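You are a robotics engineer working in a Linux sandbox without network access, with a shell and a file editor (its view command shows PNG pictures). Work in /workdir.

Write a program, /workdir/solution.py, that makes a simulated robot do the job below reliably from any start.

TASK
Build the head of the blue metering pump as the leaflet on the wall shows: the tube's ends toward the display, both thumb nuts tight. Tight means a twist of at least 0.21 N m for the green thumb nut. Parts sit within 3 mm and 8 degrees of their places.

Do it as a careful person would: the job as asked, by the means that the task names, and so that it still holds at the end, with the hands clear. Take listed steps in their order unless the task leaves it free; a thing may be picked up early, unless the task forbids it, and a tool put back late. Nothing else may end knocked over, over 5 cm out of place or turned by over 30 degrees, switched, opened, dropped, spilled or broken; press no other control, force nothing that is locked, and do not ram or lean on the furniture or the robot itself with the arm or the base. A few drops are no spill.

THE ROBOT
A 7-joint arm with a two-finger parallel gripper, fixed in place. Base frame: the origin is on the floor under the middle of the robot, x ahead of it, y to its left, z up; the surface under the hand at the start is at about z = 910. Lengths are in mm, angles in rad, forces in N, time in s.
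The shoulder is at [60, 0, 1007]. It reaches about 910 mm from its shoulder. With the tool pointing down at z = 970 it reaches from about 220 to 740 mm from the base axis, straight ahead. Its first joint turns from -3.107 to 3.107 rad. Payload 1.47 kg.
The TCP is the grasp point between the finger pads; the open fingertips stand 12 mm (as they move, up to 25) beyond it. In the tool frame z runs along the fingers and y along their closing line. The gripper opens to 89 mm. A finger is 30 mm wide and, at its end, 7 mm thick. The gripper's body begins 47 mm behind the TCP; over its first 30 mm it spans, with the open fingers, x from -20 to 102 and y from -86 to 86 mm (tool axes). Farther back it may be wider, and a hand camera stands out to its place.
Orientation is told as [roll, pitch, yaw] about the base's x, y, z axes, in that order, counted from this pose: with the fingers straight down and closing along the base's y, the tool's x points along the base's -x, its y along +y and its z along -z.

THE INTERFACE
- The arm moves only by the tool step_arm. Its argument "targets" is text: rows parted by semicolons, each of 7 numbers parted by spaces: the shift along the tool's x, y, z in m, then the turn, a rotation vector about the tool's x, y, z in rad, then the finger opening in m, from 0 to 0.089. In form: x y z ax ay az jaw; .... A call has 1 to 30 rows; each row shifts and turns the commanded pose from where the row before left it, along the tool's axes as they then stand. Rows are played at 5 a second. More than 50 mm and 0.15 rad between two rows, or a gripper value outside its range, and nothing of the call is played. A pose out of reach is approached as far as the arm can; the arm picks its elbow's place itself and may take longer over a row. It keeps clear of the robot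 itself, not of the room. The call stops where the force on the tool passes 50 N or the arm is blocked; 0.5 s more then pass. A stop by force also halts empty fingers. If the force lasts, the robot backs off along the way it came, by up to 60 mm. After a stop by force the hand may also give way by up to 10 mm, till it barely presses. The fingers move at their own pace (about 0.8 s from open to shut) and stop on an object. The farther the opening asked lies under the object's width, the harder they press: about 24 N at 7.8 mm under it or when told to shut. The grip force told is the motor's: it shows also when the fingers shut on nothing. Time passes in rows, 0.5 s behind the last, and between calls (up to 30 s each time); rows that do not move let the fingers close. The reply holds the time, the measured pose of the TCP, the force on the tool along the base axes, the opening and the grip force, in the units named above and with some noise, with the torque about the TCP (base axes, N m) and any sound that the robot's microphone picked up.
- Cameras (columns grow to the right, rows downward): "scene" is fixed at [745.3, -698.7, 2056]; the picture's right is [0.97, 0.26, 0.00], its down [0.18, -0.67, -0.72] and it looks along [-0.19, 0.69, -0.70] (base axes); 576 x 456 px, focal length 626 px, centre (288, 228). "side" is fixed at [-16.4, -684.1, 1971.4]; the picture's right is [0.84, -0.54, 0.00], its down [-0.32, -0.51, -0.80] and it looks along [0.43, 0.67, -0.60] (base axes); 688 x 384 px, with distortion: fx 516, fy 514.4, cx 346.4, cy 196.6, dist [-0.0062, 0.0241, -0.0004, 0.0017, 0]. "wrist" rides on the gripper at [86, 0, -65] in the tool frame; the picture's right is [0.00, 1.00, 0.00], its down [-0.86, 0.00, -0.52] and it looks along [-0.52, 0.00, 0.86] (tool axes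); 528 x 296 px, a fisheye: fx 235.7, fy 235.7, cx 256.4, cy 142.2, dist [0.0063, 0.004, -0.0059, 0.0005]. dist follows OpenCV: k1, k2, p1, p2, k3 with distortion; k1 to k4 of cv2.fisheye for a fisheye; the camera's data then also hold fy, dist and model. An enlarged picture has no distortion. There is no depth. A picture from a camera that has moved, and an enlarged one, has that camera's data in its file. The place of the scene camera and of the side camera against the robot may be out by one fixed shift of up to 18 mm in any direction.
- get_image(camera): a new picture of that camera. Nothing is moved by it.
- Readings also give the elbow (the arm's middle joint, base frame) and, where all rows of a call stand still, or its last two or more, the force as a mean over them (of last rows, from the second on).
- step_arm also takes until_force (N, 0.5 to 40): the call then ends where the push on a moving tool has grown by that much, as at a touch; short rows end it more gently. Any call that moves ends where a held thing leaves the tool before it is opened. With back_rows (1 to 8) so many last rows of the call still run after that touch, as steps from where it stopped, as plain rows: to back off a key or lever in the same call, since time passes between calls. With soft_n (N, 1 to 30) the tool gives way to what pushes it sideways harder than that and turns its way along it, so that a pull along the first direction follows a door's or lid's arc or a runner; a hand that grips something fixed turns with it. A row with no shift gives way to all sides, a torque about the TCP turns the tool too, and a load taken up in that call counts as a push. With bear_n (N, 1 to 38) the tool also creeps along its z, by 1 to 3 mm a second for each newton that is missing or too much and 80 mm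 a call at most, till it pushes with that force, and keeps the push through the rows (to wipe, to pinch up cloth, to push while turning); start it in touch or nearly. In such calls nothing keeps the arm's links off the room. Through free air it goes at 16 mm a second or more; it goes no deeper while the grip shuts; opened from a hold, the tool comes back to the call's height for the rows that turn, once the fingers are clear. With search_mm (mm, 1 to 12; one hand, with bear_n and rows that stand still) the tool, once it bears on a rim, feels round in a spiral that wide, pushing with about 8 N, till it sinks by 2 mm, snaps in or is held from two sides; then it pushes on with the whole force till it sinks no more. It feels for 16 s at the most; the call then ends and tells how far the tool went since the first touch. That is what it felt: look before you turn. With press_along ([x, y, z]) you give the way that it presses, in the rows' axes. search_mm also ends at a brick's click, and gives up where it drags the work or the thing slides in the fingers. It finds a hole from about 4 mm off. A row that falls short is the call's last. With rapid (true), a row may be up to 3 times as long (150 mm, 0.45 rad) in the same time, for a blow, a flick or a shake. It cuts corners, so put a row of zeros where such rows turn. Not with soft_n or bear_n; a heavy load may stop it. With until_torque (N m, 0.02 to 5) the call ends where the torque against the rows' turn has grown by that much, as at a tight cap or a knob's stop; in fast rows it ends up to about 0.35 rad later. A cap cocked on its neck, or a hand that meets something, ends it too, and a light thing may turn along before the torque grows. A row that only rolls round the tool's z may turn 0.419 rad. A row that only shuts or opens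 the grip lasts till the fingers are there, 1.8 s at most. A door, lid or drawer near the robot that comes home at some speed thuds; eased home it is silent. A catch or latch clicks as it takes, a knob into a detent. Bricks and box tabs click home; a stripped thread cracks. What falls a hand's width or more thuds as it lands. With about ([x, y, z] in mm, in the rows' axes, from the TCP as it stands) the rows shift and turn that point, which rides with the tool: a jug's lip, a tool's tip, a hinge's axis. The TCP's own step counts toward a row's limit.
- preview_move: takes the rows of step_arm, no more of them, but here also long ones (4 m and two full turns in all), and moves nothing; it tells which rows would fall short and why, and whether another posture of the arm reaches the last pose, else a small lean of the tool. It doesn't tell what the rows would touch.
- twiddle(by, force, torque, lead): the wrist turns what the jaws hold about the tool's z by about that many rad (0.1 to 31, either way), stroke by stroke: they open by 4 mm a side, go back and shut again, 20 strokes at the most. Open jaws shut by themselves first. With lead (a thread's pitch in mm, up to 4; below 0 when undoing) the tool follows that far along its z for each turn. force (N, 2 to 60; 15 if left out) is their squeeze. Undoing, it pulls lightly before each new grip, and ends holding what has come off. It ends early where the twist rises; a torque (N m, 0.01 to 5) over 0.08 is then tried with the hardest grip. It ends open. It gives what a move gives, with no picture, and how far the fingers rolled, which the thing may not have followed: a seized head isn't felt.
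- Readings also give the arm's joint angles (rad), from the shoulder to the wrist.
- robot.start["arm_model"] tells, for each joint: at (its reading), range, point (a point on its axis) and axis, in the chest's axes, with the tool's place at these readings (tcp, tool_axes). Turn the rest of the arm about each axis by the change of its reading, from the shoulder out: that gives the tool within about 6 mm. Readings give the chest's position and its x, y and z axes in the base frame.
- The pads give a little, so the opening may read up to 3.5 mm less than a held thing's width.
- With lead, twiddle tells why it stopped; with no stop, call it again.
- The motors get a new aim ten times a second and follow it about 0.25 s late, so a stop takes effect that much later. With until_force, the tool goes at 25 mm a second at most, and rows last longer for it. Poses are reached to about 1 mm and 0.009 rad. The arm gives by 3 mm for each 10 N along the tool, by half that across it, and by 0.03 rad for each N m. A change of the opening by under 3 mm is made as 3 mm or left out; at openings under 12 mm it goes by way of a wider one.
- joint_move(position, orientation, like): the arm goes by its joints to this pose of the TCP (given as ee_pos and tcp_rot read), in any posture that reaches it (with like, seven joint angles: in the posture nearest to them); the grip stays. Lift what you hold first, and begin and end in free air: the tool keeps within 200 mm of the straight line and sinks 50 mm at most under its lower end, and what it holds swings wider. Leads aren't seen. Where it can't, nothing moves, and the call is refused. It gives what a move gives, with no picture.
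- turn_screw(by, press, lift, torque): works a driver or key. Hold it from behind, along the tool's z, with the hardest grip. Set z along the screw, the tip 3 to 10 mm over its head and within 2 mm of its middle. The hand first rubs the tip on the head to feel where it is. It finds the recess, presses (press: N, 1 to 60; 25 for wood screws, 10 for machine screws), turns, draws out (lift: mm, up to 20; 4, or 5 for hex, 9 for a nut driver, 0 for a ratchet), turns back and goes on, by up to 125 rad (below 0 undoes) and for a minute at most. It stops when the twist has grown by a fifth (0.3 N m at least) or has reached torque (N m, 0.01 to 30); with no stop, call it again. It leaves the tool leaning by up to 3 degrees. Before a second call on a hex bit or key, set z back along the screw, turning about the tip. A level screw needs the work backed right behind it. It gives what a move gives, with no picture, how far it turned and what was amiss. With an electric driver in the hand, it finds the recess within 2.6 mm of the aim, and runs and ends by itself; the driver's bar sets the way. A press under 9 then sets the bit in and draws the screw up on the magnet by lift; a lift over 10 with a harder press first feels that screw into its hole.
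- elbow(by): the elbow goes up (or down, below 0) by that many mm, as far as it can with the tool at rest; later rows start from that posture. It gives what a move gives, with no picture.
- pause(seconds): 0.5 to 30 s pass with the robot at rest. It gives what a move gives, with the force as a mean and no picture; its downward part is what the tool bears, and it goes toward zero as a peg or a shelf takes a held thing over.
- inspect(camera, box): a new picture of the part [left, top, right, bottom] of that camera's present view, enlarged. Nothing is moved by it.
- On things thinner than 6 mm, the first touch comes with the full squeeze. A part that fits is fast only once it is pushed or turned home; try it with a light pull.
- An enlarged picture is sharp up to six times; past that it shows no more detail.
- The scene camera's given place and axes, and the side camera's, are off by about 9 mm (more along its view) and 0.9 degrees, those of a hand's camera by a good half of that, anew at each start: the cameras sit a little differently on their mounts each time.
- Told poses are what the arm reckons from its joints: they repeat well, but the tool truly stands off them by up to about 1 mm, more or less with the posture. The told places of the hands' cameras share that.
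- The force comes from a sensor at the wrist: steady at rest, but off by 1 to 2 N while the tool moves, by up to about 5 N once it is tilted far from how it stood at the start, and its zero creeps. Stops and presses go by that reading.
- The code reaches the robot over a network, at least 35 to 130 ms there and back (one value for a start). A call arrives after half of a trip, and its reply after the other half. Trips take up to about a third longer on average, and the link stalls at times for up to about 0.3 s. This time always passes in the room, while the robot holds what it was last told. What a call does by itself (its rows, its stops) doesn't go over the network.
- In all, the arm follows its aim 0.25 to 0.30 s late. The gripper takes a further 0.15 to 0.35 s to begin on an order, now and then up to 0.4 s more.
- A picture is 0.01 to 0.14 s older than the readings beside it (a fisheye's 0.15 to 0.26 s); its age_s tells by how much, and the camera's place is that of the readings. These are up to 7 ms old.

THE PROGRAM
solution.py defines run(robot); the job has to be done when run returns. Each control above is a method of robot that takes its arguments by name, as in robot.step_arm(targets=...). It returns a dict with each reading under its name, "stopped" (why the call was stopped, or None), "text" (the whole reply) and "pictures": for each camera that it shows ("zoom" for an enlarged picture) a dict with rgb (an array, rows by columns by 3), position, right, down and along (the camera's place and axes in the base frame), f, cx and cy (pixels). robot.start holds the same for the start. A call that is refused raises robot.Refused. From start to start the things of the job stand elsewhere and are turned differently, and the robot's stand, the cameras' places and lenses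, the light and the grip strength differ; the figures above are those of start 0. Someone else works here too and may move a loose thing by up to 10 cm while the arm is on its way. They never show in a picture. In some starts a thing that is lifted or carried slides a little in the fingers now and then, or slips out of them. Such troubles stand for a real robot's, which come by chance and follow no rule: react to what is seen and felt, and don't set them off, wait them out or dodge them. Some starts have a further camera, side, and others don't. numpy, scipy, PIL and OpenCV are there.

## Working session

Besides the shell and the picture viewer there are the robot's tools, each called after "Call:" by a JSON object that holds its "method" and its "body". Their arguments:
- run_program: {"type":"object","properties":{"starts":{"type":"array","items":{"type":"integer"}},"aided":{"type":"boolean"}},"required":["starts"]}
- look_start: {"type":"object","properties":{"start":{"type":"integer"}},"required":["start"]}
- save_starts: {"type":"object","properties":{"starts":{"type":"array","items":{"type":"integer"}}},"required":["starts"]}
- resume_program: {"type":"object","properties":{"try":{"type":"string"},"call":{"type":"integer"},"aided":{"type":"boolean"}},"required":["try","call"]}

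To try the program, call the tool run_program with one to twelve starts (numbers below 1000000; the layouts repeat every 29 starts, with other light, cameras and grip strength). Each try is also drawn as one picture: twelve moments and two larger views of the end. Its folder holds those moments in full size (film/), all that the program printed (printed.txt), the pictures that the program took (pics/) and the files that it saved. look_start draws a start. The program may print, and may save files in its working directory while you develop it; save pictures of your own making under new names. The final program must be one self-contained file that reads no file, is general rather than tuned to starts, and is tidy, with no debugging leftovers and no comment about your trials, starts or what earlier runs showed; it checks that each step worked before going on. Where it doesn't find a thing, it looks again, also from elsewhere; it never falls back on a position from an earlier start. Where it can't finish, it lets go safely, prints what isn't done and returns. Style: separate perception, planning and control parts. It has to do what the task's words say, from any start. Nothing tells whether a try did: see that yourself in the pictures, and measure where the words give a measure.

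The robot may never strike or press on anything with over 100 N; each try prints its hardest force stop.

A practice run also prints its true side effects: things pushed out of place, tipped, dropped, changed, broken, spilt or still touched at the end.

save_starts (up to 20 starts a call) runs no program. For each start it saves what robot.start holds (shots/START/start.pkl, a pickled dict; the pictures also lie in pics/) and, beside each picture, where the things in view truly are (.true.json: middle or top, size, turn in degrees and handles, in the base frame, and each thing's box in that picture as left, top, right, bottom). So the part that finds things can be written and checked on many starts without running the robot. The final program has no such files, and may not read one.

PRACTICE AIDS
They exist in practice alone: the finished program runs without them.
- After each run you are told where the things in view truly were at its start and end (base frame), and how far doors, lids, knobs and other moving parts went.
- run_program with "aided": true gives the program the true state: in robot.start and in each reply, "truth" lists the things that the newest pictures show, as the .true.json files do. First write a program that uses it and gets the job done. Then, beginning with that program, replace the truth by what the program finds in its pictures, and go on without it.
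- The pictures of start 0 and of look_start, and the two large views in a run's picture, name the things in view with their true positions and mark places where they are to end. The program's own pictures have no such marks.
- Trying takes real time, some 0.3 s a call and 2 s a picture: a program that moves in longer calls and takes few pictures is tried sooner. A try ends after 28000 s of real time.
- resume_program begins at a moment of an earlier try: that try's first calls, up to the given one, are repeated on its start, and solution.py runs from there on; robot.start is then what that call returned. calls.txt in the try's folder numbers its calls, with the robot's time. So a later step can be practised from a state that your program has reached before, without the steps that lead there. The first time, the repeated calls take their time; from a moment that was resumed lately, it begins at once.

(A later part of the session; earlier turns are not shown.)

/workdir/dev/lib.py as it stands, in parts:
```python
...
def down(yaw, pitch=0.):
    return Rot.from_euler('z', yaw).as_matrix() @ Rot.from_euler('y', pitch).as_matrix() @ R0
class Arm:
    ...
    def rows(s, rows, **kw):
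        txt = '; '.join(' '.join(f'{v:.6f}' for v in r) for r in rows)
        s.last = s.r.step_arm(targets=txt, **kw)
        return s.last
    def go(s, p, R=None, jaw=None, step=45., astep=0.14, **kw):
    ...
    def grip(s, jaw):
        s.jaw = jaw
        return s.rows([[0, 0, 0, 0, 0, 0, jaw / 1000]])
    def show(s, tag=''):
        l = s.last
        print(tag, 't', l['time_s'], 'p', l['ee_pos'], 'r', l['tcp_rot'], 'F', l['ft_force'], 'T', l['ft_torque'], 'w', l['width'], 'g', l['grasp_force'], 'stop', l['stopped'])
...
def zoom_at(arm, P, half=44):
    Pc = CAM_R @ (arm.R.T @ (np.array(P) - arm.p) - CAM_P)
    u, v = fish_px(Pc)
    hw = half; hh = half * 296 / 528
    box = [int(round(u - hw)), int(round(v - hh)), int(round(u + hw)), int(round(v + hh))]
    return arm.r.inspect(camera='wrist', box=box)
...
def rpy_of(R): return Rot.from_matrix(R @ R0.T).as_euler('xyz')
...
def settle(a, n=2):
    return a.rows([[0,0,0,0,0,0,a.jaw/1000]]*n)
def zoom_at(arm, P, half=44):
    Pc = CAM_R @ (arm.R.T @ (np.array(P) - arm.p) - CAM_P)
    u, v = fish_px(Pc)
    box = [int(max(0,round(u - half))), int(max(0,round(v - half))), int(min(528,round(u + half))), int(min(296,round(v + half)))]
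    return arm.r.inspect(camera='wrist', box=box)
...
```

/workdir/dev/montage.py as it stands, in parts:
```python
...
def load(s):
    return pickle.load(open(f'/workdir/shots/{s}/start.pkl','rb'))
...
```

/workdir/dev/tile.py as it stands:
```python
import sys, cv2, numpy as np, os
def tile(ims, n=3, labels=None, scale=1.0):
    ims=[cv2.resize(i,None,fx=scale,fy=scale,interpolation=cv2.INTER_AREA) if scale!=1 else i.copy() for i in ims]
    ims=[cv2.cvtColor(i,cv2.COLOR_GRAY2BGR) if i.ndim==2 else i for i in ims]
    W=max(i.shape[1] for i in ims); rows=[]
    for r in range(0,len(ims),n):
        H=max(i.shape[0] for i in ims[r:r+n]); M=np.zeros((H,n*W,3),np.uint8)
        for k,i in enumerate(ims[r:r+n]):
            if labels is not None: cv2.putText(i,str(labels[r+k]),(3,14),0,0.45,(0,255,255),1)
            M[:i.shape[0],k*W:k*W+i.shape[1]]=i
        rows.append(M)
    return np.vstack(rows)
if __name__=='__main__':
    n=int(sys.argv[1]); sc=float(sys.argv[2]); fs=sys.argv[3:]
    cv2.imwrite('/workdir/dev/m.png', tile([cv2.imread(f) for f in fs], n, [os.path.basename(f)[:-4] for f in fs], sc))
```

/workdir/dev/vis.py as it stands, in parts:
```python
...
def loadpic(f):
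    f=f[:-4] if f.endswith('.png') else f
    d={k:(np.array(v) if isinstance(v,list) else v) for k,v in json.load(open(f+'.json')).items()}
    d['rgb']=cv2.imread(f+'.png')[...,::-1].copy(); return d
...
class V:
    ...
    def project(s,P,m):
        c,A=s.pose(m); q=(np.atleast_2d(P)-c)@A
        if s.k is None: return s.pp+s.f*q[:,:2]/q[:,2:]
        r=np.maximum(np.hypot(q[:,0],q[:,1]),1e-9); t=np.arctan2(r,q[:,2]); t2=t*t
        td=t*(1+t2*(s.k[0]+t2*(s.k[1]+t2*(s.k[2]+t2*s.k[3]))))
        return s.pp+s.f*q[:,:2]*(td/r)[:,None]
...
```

```bash
cd /workdir; R=$(ls -d runs/*start4 | tail -1); ls $R; cut -c1-200 $R/log.txt | sed 's/ r \[[^]]*\]//; s/ T \[[^]]*\]//'; cd dev; python3 - <<EOF
from vis import *
from tile import tile
import pickle
poses=pickle.load(open('../$R/poses.pkl','rb')); fs=sorted(glob.glob('../$R/pics/*zoom.png')); ims=[]
for k,((p,R),f) in enumerate(zip(poses,fs)):
    if k==0: continue
    v=V(loadpic(f)); res=.55; a,b=np.meshgrid(np.arange(-140,140,res),np.arange(-300,40,res))
    P=p+a.ravel()[:,None]*R[:,0 if k<2 else 1]+b.ravel()[:,None]*R[:,2]
    uv=v.project(P,np.zeros(6)).astype(np.float32).reshape(*a.shape,2)
    im=cv2.remap(v.rgb,uv[...,0],uv[...,1],cv2.INTER_CUBIC)[...,::-1].copy()
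    im=(255*(im/255.)**.7).astype(np.uint8)
    for x in range(-140,140,20):
        for z in range(-300,40,20): cv2.drawMarker(im,(int((x+140)/res),int((z+300)/res)),(0,0,255) if x==0 or z%100==0 else (255,255,0),0,5,1)
    ims.append(im)
cv2.imwrite('m.png',tile(ims,3))
EOF
```

```text
calls.txt
film
film.png
log.txt
pics
poses.pkl
printed.txt
solution.py
 t 9.1 p [330.4, 120.4, 1089.8] F [-0.1, 0.2, 0.0] w 88.8 g 0.0 stop None
 t 11.7 p [330.4, 120.4, 1089.8] F [-0.2, 0.3, 0.0] w 39.6 g 0.1 stop None
 t 18.3 p [330.2, 120.2, 1089.8] F [0.0, -0.1, 0.4] w 88.8 g 0.1 stop None
 t 20.9 p [330.3, 120.2, 1089.8] F [-0.3, -0.3, 0.3] w 39.9 g 0.0 stop None
touch 89 t 31.9 p [331.0, 29.8, 922.7] F [-0.2, 0.0, 1.0] w 88.8 g 0.5 stop stopped in row 30: the force on the tool changed by as much as was asked; th
    t 33.1 p [329.9, 30.2, 922.7] F [0.0, 0.4, 0.5] w 88.8 g 0.1 stop None
time_s: 33.1
ee_pos: [329.9, 30.2, 922.7]
tcp_rot: [0.0, -0.003, -1.805]
ft_force: [0.0, 0.4, 0.5]
mean force: [-0.17, 0.2, 0.57]
ft_torque: [-0.07, 0.01, 0.01]
width: 88.8
grasp_force: 0.1
joint angles: [0.661, -0.759, -0.506, 2.735, -0.382, 1.131, -0.887]
elbow: [-57.0, -124.0, 1251.0]
joints allow a turn about the tool's z of: [4.363, -2.967]
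chest position: [0.1, 0.0, 1007.0]
chest axes: [[1.0, 0.0, 0.0], [0.0, 1.0, 0.0], [0.0, 0.0, 1.0]]
   up10 t 35.0 p [330.1, 30.1, 932.7] F [0.2, 0.0, 0.2] w 88.8 g 0.1 stop None
touch 70 t 43.6 p [330.6, 29.8, 929.1] F [-0.5, -0.1, 1.0] w 69.6 g 0.0 stop stopped in row 24: the force on the tool changed by as much as was asked; the
    t 44.8 p [330.7, 29.8, 929.1] F [-0.4, -0.3, 0.8] w 69.6 g 0.0 stop None
   up10 t 46.7 p [330.3, 30.2, 938.8] F [0.5, -0.2, -0.1] w 69.6 g 0.1 stop None
touch 56 t 54.5 p [330.6, 29.8, 932.0] F [-0.2, 0.2, 0.6] w 55.5 g 0.0 stop stopped in row 21: the force on the tool changed by as much as was asked; the c
    t 55.8 p [330.7, 29.8, 932.0] F [0.0, 0.2, 0.6] w 55.5 g 0.0 stop None
   up10 t 57.6 p [329.9, 29.8, 942.1] F [0.2, -0.1, 0.1] w 55.5 g 0.0 stop None
touch 40 t 65.1 p [330.9, 29.9, 934.4] F [-0.3, -0.1, -0.1] w 39.6 g 0.0 stop stopped in row 19: the force on the tool changed by as much as was asked; the
    t 66.3 p [330.0, 30.2, 934.4] F [-0.1, 0.2, -0.1] w 39.6 g 0.0 stop None
   up10 t 68.2 p [329.8, 30.0, 944.3] F [0.0, 0.0, 0.0] w 39.6 g 0.1 stop None
touch 28 t 75.3 p [330.3, 29.9, 935.4] F [-0.3, -0.5, 0.4] w 27.6 g 0.1 stop stopped in row 17: the force on the tool changed by as much as was asked; the 
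    t 76.5 p [330.4, 30.0, 935.4] F [-0.1, -0.1, 0.2] w 27.6 g 0.1 stop None
   up10 t 78.4 p [330.0, 30.1, 944.7] F [0.1, 0.0, -0.2] w 27.6 g 0.2 stop None
touch 19 t 85.7 p [330.3, 30.0, 935.3] F [-0.3, -0.1, 0.2] w 18.9 g 0.1 stop stopped in row 18: the force on the tool changed by as much as was asked; the
    t 86.9 p [330.4, 30.0, 935.3] F [-0.3, 0.1, 0.1] w 18.9 g 0.0 stop None
   up10 t 88.8 p [330.2, 30.0, 945.5] F [0.0, 0.1, 0.2] w 18.9 g 0.1 stop None
touch 8 t 95.9 p [330.1, 30.0, 935.2] F [-0.4, 0.2, 0.5] w 7.5 g 0.0 stop stopped in row 17: the force on the tool changed by as much as was asked; the co
    t 97.2 p [330.2, 30.0, 935.2] F [0.1, 0.0, 0.0] w 7.5 g 0.0 stop None
   up10 t 99.0 p [329.9, 29.9, 944.8] F [-0.2, -0.3, -0.5] w 7.5 g 0.2 stop None
```

View /workdir/dev/m.png

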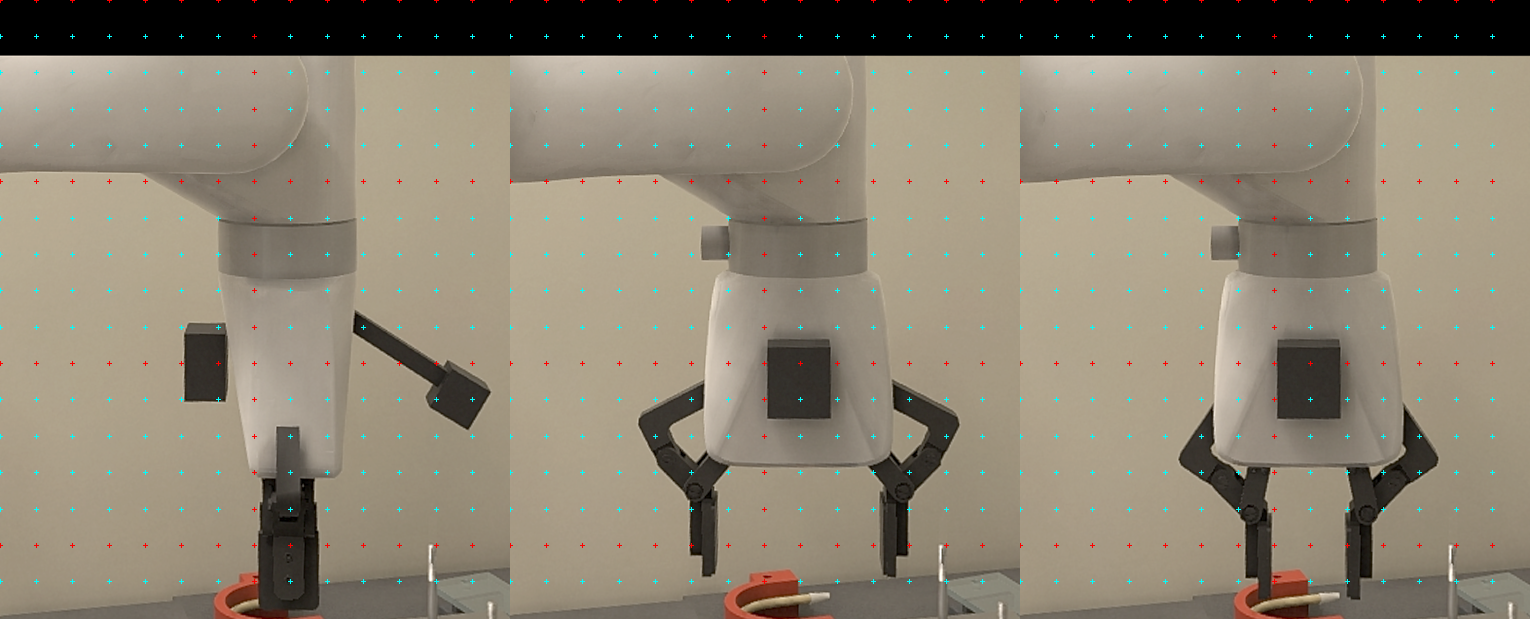

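```bash
cd /workdir; cat >> dev/lib.py <<'EOF'

import sys
pi=np.pi
def tip(w): return float(np.interp(w,[19,28,40,56,70,89],[25.3,25.2,24.3,22,19,12.5]))
def yaw_of(a): return rpy_of(a.R)[2]
def G(a, p, yaw):
    p=np.array(p,float); az=lambda q: np.arctan2(q[1],q[0]-60)
    d=(yaw-yaw_of(a)+pi)%(2*pi)-pi
    j=a.last['joint angles'][6]+az(p)-az(a.p)-d
    d+=2*pi*round(j/(2*pi)); y0=yaw_of(a); p0=a.p
    n=int(abs(d)//2)+1
    for i in range(1,n+1): a.go(p0+(p-p0)*i/n, down(y0+d*i/n)); settle(a)
def fine(a, p, yaw, tol=.3):
    for i in range(6):
        e=np.array(p)-a.p
        if np.hypot(*e[:2])<tol and abs(e[2])<1: break
        a.go(p,down(yaw))
    print('fine',i,a.p-np.array(p), (yaw_of(a)-yaw+pi)%(2*pi)-pi)
def sink(a, d, step=1., force=5):
    n=int(np.ceil(d/step))
    for i in range(0,n,30):
        a.rows([[0,0,d/n/1000,0,0,0,a.jaw/1000]]*min(30,n-i), until_force=force)
        if a.last['stopped']: break
    a.show('sink')
def held_zoom(a, dz=15, half=44): return zoom_at(a, a.p+a.R[:,2]*dz, half)
def pick(a, xy, ztip, w, yaw, look=44, dz=15):
    G(a,[*a.p[:2],max(a.p[2],1095)],yaw_of(a)); a.grip(min(89,w+16)); G(a,[*xy,1095],yaw)
    z=ztip+tip(w); G(a,[*xy,z+30],yaw); fine(a,[*xy,z+25],yaw); sink(a,a.p[2]-z,4,8)
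    a.grip(max(0,w-10)); a.show('grip'); held_zoom(a,dz,look)
    G(a,[*xy,1095],yaw); a.show('lift')
EOF
cat > dev/e5.py <<'EOF'
def run(robot):
    sys.stdout=open('log.txt','w',buffering=1)
    a = Arm(robot); C=np.array([515.,220.6]); Z=978
    G(a,[400,50,1200],pi); a.last=robot.elbow(by=300); print(a.last['text'])
    pick(a,[412.3,350.8],911.5,54,0.741+pi/4+pi/2,70)
    y=pi-pi/4; z0=Z+1.5+tip(54)
    G(a,[*C,z0+45],y); held_zoom(a,15,70); zoom_at(a,[*C,Z],130)
    fine(a,[*C,z0+18],y); sink(a,20); print(a.last['stopped'], a.p[2]-z0)
    a.grip(64); G(a,[*C,1080],y); zoom_at(a,[*C,Z+10],60)
    for k,(xy,yaw) in enumerate([((457,104.6),pi/2),((312,78.6),pi),((274,333.6),pi),((547,19.6),pi/2)]):
        pick(a,xy,918,19,yaw)
        T=C+22*np.array([np.cos(k*pi/2),np.sin(k*pi/2)]); z0=Z+10+8+tip(19); y=pi
        G(a,[*T,z0+45],y); held_zoom(a); 
        if k==3: zoom_at(a,[*C,Z],130)
        fine(a,[*T,z0+20],y); sink(a,20-11); print(a.last['stopped'], a.p[2]-z0)
        a.grip(27); G(a,[*T,1085],y)
    zoom_at(a,[*C,Z+20],60)
    w=1.416; o=np.array([458.5,492.5]); Rw=np.array([[np.cos(w),-np.sin(w)],[np.sin(w),np.cos(w)]])
    pick(a,o+Rw@[-62,-5],922,34,w,130)
    T=C+[-5,62]; y=-pi/2; z0=Z+12+tip(34)
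    G(a,[*T,z0+75],y); held_zoom(a,15,130); zoom_at(a,[*C,Z],140)
    fine(a,[*T,z0+57],y); sink(a,59); print(a.last['stopped'], a.p[2]-z0)
    a.grip(44); G(a,[*T,1095],y); zoom_at(a,[*C,Z+30],120)
    pick(a,(634.8,305.3),925,56,np.radians(88),130)
    y=pi/2; z0=Z+30-3+tip(56)
    G(a,[*C,z0+45],y); held_zoom(a,15,140); zoom_at(a,[*C,Z],140)
    fine(a,[*C,z0+27],y); sink(a,23); print(a.last['stopped'], a.p[2]-z0)
    a.grip(66); G(a,[*C,1095],y); zoom_at(a,[*C,Z+30],120)
    pick(a,(368,218.7),914,28,-0.5)
    T=C+[0,53]; y=pi; z0=Z+36+4+tip(28)
    G(a,[*T,z0+40],y); held_zoom(a); zoom_at(a,[*C,Z],140)
    fine(a,[*T,z0+21],y); sink(a,21); print(a.last['stopped'], a.p[2]-z0); held_zoom(a)
    for i in range(4):
        a.last=robot.twiddle(by=25,lead=1.0,torque=0.3); print(a.last['text']); a.jaw=a.last['width']; print(a.p[2]-z0); held_zoom(a)
        if a.last['stopped']: break
EOF
cat dev/lib.py dev/e5.py > solution.py
```

```text
(no output)
```

Call:
{"method": "run_program", "body": {"starts": [0]}}

```text
start 0: the program ran to its end; ended at 435 s after 249 calls; force stops 0; side effects: none; picture: runs/007_start0/film.png
truly, at the start (base frame, mm): yellow pump rotor middle [412.0, 350.0, 924.0], turned 43.0 degrees; pump roller middle [457.0, 104.0, 919.0], turned -21.0 degrees; pump roller middle [312.0, 78.0, 919.0], turned -62.0 degrees; pump roller middle [274.0, 333.0, 919.0], turned 169.0 degrees; pump roller middle [547.0, 19.0, 919.0], turned 140.0 degrees; red tube cassette middle [458.0, 492.0, 925.0], turned 81.0 degrees; clear pump cover middle [635.0, 305.0, 931.0], turned -92.0 degrees; green thumb nut middle [368.0, 218.0, 918.0], turned -67.0 degrees; green thumb nut middle [390.0, 138.0, 918.0], turned -67.0 degrees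; dirty beaker middle [580.0, -90.0, 946.0], turned -30.0 degrees
truly, at the end (base frame, mm): yellow pump rotor middle [515.0, 220.0, 992.0], turned 1.0 degrees; pump roller middle [537.0, 221.0, 997.0], turned 73.0 degrees; pump roller middle [514.0, 242.0, 997.0], turned -63.0 degrees; pump roller middle [493.0, 220.0, 997.0], turned 164.0 degrees; pump roller middle [515.0, 199.0, 997.0], turned -134.0 degrees; red tube cassette middle [516.0, 220.0, 993.0], turned -90.0 degrees; clear pump cover middle [515.0, 220.0, 1011.0], turned -90.0 degrees; green thumb nut middle [515.0, 273.0, 1022.0], turned 122.0 degrees; green thumb nut middle [390.0, 138.0, 918.0], turned -67.0 degrees; metering pump middle [515.0, 220.0, 971.0], turned -90.0 degrees; cover rest middle [635.0, 305.0, 919.0], turned -92.0 degrees; kitchen scale tare button middle [714.0, 365.0, 929.0], slid to -0.0 (shut 0.0, open 2.0); medium measuring cylinder middle [750.0, 180.0, 1010.0], turned -90.0 degrees; top wide drawer middle [472.0, 225.0, 752.0], slid to 0.0 (shut 0.0, open 420.0); kitchen scale middle [800.0, 420.0, 919.0], turned -90.0 degrees; dirty beaker middle [580.0, -90.0, 946.0], turned -30.0 degrees
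truly, parts that move: kitchen scale tare button slides from 0 (shut) to 2 (open) mm: -0 at the start, -0 to -0 on the way, -0 at the end; top wide drawer slides from 0 (shut) to 420 (open) mm: 0 at the start, 0 to 0 on the way, 0 at the end; middle wide drawer slides from 0 (shut) to 420 (open) mm: 0 at the start, 0 to 0 on the way, 0 at the end
```

```bash
cd /workdir; R=$(ls -d runs/*start0 | tail -1); echo $R; grep -v -E '^(chest|elbow|joints allow|grasp_force|tcp_rot|time_s)' $R/log.txt | cut -c1-330 | sed 's/ r \[[^]]*\]//; s/the force on the tool changed.*//'; ls $R/pics/*zoom.png | xargs -n1 basename | tr '\n' ' '
```

```text
runs/007_start0
ee_pos: [399.5, 50.3, 1200.0]
ft_force: [0.0, -0.1, 0.0]
ft_torque: [0.01, 0.01, -0.01]
width: 88.7
joint angles: [-0.028, -0.356, 0.127, 1.714, 0.044, 1.78, 0.101]
out of reach, approached as far as the arm can: row 1
fine 5 [-0.7   -0.2    0.413] 0.004805509807655373
sink t 24.6 p [411.7, 351.2, 932.9] F [-0.2, 0.2, -0.2] T [-0.03, -0.02, -0.01] w 69.9 g 0.0 stop None
grip t 26.0 p [411.7, 351.2, 933.1] F [-0.1, 0.0, 0.3] T [-0.02, 0.0, -0.01] w 53.9 g 21.4 stop None
lift t 28.3 p [411.6, 350.5, 1095.3] F [0.1, 0.0, -0.4] T [0.0, 0.02, -0.01] w 53.9 g 22.1 stop None
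fine 1 [-0.2    0.2    0.312] 0.001805509807655703
sink t 36.4 p [515.2, 220.3, 1001.3] F [-0.6, -0.4, 2.4] T [-0.03, 0.01, -0.01] w 53.9 g 22.0 stop None
None -0.4875000000000682
fine 5 [ 0.4 -0.5  0. ] 0.000203673205103172
sink t 53.8 p [457.5, 104.3, 943.3] F [0.2, -0.3, 0.5] T [0.04, 0.03, -0.01] w 35.1 g 0.1 stop None
grip t 55.1 p [457.3, 104.3, 943.2] F [0.2, -0.4, 0.5] T [0.05, 0.02, -0.01] w 18.8 g 22.9 stop None
lift t 57.5 p [456.6, 104.8, 1094.9] F [0.0, -0.1, 0.2] T [0.01, 0.0, -0.01] w 18.8 g 22.8 stop None
fine 5 [ 0.2 -0.5 -0.1] -0.0035926535897932155
sink t 68.5 p [537.0, 220.2, 1032.0] F [-0.1, 0.0, 0.2] T [-0.01, -0.01, -0.01] w 18.8 g 23.0 stop None
None 10.700000000000045
fine 1 [ 0.1  0.  -0.3] -0.0035926535897932155
sink t 82.0 p [312.3, 78.5, 942.9] F [0.4, -0.4, 0.2] T [0.06, 0.07, -0.01] w 34.8 g 0.0 stop None
grip t 83.4 p [312.3, 78.5, 942.9] F [0.0, -0.3, 0.3] T [0.03, 0.01, -0.01] w 18.8 g 19.5 stop None
lift t 85.7 p [311.3, 79.4, 1095.0] F [-0.1, -0.1, 0.0] T [0.02, -0.01, -0.02] w 18.8 g 19.7 stop None
fine 4 [0.1 0.  0. ] -0.0035926535897932155
sink t 95.3 p [514.9, 242.7, 1032.9] F [-0.1, -0.5, 0.2] T [0.07, -0.01, -0.01] w 18.8 g 19.9 stop None
None 11.600000000000136
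fine 5 [-0.2  0.  -0.4] -0.0035926535897932155
sink t 114.1 p [274.1, 333.3, 943.0] F [-0.1, -0.2, 0.2] T [0.03, -0.02, -0.01] w 35.1 g 0.0 stop None
grip t 115.2 p [274.1, 333.3, 943.1] F [0.0, -0.4, 0.3] T [0.06, 0.0, -0.01] w 18.3 g 23.0 stop None
lift t 117.5 p [273.9, 333.8, 1095.6] F [0.0, 0.0, 0.1] T [0.0, 0.0, -0.01] w 18.3 g 22.2 stop None
fine 5 [ 0.4 -1.  -0.5] 0.004592653589793549
sink t 127.2 p [493.1, 219.9, 1032.0] F [-0.4, -0.4, 0.3] T [0.06, -0.05, -0.01] w 18.3 g 21.8 stop None
None 10.700000000000045
fine 5 [-0.5  0.1 -0.1] 0.002203673205103396
sink t 145.4 p [547.2, 19.0, 942.4] F [-0.3, -0.2, 0.3] T [0.02, -0.03, -0.01] w 34.8 g 0.0 stop None
grip t 146.8 p [547.2, 19.0, 942.5] F [-0.4, -0.3, 0.1] T [0.04, -0.07, -0.01] w 18.8 g 19.8 stop None
lift t 149.1 p [547.4, 21.1, 1095.0] F [-0.1, -0.2, 0.4] T [0.04, -0.02, -0.01] w 18.8 g 19.5 stop None
fine 1 [ 0.2 -0.2  0.4] -0.0005926535897931018
sink t 156.2 p [514.9, 198.8, 1032.6] F [-0.1, -0.1, 0.4] T [0.02, 0.0, -0.01] w 18.8 g 20.2 stop None
None 11.299999999999955
fine 5 [ 0.119 -0.67  -0.45 ] 0.0030000000000005578
sink t 175.0 p [454.1, 430.3, 946.5] F [0.2, -0.2, 0.4] T [0.03, 0.04, -0.01] w 49.9 g 0.0 stop None
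grip t 176.3 p [454.1, 430.3, 946.7] F [-0.2, -0.4, 0.7] T [0.04, 0.01, 0.0] w 33.9 g 22.9 stop None
lift t 178.8 p [453.2, 430.3, 1094.8] F [-0.2, -0.4, -0.5] T [0.01, -0.03, -0.01] w 33.9 g 23.3 stop None
fine 4 [-0.1   0.    0.25] 0.000796326794897162
sink t 197.7 p [509.5, 282.5, 1044.5] F [-0.5, -0.4, 0.8] T [0.07, -0.01, -0.01] w 33.9 g 23.1 stop stopped in row 4: 
stopped in row 4: 
fine 1 [0.2 0.  0.6] 0.005110258244990007
sink t 216.3 p [634.9, 305.3, 945.7] F [-0.2, -0.2, 0.2] T [0.02, -0.02, 0.0] w 71.6 g 0.0 stop None
grip t 217.7 p [635.0, 305.1, 945.9] F [-0.1, -0.1, 0.5] T [0.02, -0.04, -0.01] w 56.0 g 22.9 stop None
lift t 220.3 p [634.5, 306.2, 1059.7] F [-0.2, -0.4, -0.2] T [0.05, -0.02, -0.01] w 56.0 g 21.9 stop None
fine 5 [ 0.6 -0.3  0.6] 0.0032036732051032857
sink t 232.8 p [515.6, 220.8, 1031.3] F [0.1, -0.4, 0.0] T [0.06, 0.02, -0.01] w 56.0 g 21.8 stop None
None 4.2999999999999545
fine 5 [ 0.1  0.1 -0.2] 0.0030000000000001137
sink t 257.9 p [367.9, 218.7, 939.5] F [0.1, -0.2, 0.3] T [0.03, 0.02, -0.01] w 44.1 g 0.1 stop None
grip t 259.2 p [368.0, 218.7, 939.5] F [0.2, -0.1, 0.4] T [0.01, 0.03, -0.01] w 27.5 g 21.3 stop None
lift t 261.5 p [368.4, 219.0, 1095.1] F [-0.4, -0.7, 0.0] T [0.1, -0.06, -0.01] w 27.5 g 21.0 stop None
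fine 3 [-0.2  0.  -0.1] -0.0015926535897929917
sink t 275.0 p [514.5, 273.2, 1049.8] F [0.4, -1.5, 0.9] T [0.03, -0.03, -0.01] w 27.5 g 20.7 stop stopped in row 18: 
stopped in row 18: 
ee_pos: [514.6, 272.6, 1046.9]
ft_force: [-0.2, -0.6, 0.4]
mean force: [-0.21, -0.54, 0.41]
ft_torque: [0.09, -0.03, -0.01]
width: 41.2
joint angles: [0.485, 0.175, 0.061, 1.597, -0.009, 1.367, 2.653]
fingers rolled: 17.802
strokes: 7
3.7000000000000455
ee_pos: [514.7, 273.3, 1044.2]
ft_force: [-0.1, -0.7, 0.5]
mean force: [-0.19, -0.69, 0.47]
ft_torque: [0.1, -0.02, -0.01]
width: 41.2
joint angles: [0.471, 0.168, 0.08, 1.618, -0.023, 1.346, 2.67]
fingers rolled: 15.708
strokes: 6
1.0
ee_pos: [515.3, 273.7, 1043.4]
ft_force: [-0.4, -0.6, 0.7]
mean force: [-0.52, -0.22, 0.62]
ft_torque: [0.08, -0.06, 0.0]
width: 41.5
joint angles: [0.291, 0.176, 0.281, 1.616, -0.054, 1.346, -0.25]
fingers rolled: 4.067
strokes: 4
stopped: the twist at the wrist rose to the torque asked for
0.20000000000004547
025_zoom.png 031_zoom.png 032_zoom.png 039_zoom.png 058_zoom.png 064_zoom.png 089_zoom.png 095_zoom.png 123_zoom.png 129_zoom.png 158_zoom.png 164_zoom.png 165_zoom.png 171_zoom.png 189_zoom.png 197_zoom.png 198_zoom.png 209_zoom.png 223_zoom.png 229_zoom.png 230_zoom.png 242_zoom.png 263_zoom.png 270_zoom.png 271_zoom.png 277_zoom.png 280_zoom.png 283_zoom.png 286_zoom.png 
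```

```bash
cd /workdir; P=runs/007_start0/pics; python3 dev/tile.py 4 0.8 $P/{031,032,058,164,171,197,198,223,229,270,271,286}_zoom.png
```

```text
(no output)
```

View /workdir/dev/m.png

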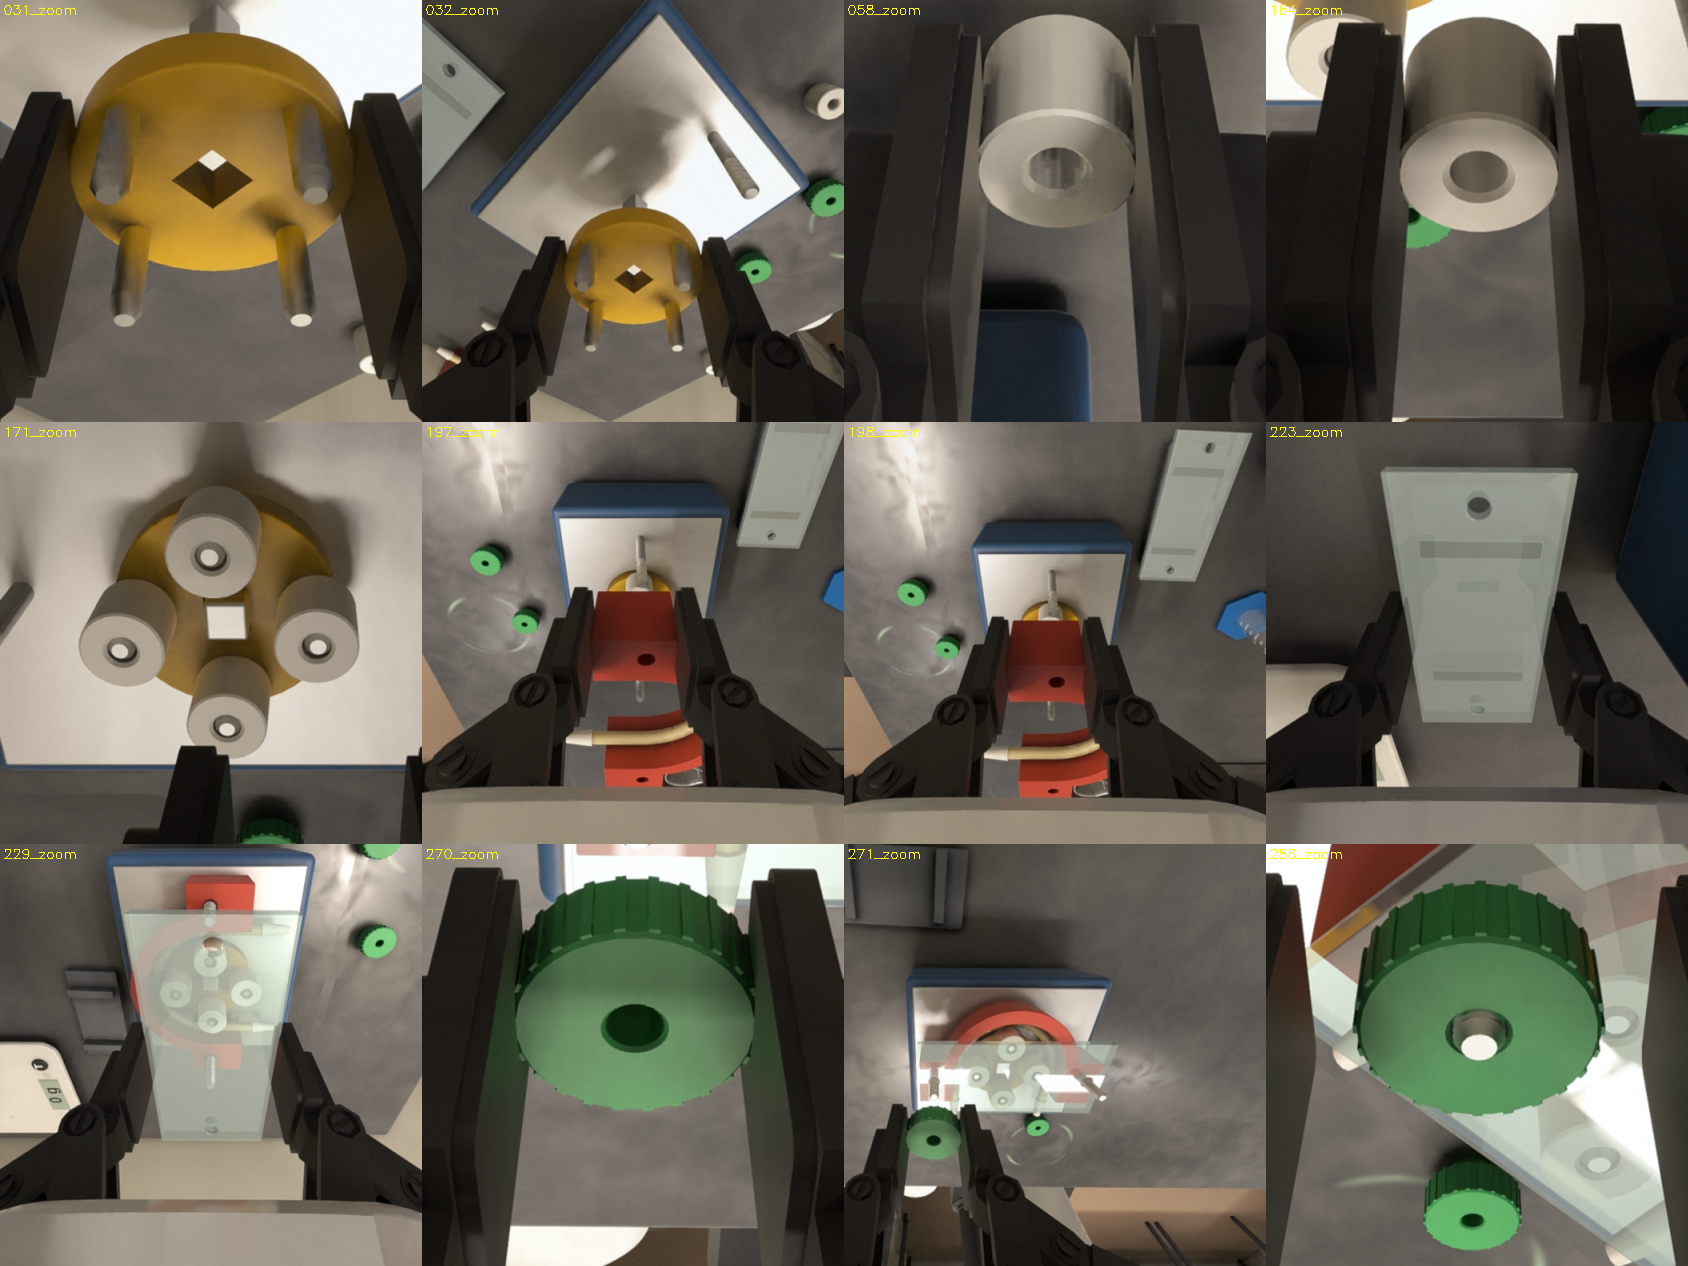

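```bash
cd /workdir; grep -n -B1 -E "inspect|twiddle" runs/007_start0/calls.txt | grep -v '^--' | cut -d: -f2- | sed 's/^[0-9]*-//' | cut -c1-30 | tr '\n' '|' ; cat > dev/e6.py <<'EOF'
def run(robot):
    sys.stdout=open('log.txt','w',buffering=1)
    a = Arm(robot); C=np.array([515.,220.6]); Z=978; w=a.last['width']; a.jaw=w-10
    T,z0,y,entry,dep={54:(C,Z+1.5+tip(54),pi-pi/4,16,8),19:(C+[22,0],Z+18+tip(19),pi,18,7),34:(C+[-5,62],Z+12+tip(34),-pi/2,54,8),56:(C,Z+27+tip(56),pi/2,24,8),28:(C+[0,53],Z+40+tip(28),pi,18,7)}[min((54,19,34,56,28),key=lambda k:abs(k-w))]
    for off in (0.6,1.0,1.5,2.0,2.5,3.0):
        for d in ((1,0),(-1,0),(0,1)):
            P=T+off*np.array(d)
            a.go([*P,z0+entry+5],down(y)); settle(a); 
            for i in range(3):
                e=np.r_[P,z0+entry+4-i]-a.p; a.go(a.p+e*[1/(i+2),1/(i+2),1],down(y))
            e=a.p[:2]-T
            a.rows([[0,0,.001,0,0,0,a.jaw/1000]]*(dep+2), until_force=5)
            print(off,d,'err',e,'depth %.1f'%(z0+entry-a.p[2]),'F',a.last['ft_force'],'stop' if a.last['stopped'] else '', a.last['width'])
            a.go([*a.p[:2],z0+entry+5])
    held_zoom(a)
EOF
cat dev/lib.py dev/e6.py > solution.py
```

```text
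20 26.0 s step_arm|21 26.0 s inspect|25 31.0 s step_arm|26 31.1 s inspect|27 31.1 s inspect|32 39.5 s step_arm|33 39.5 s inspect|48 55.1 s step_arm|49 55.2 s inspect|53 61.5 s step_arm|54 61.5 s inspect|74 83.4 s step_arm|75 83.4 s inspect|79 90.0 s step_arm|80 90.0 s inspect|103 115.2 s step_arm|104 115.2 s inspect|108 120.3 s step_arm|109 120.3 s inspect|134 146.8 s step_arm|135 146.8 s inspect|139 153.0 s step_arm|140 153.1 s inspect|141 153.1 s inspect|146 159.3 s step_arm|147 159.3 s inspect|162 176.3 s step_arm|163 176.4 s inspect|169 186.7 s step_arm|170 186.7 s inspect|171 186.8 s inspect|180 200.7 s step_arm|181 200.8 s inspect|193 217.7 s step_arm|194 217.7 s inspect|198 222.9 s step_arm|199 223.0 s inspect|200 223.0 s inspect|210 236.0 s step_arm|211 236.0 s inspect|229 259.2 s step_arm|230 259.2 s inspect|236 268.5 s step_arm|237 268.6 s inspect|238 268.6 s inspect|242 275.0 s step_arm|243 275.1 s inspect|244 339.4 s twiddle|245 339.5 s inspect|246 400.6 s twiddle|247 400.6 s inspect|248 435.3 s twiddle|249 435.3 s inspect|
```

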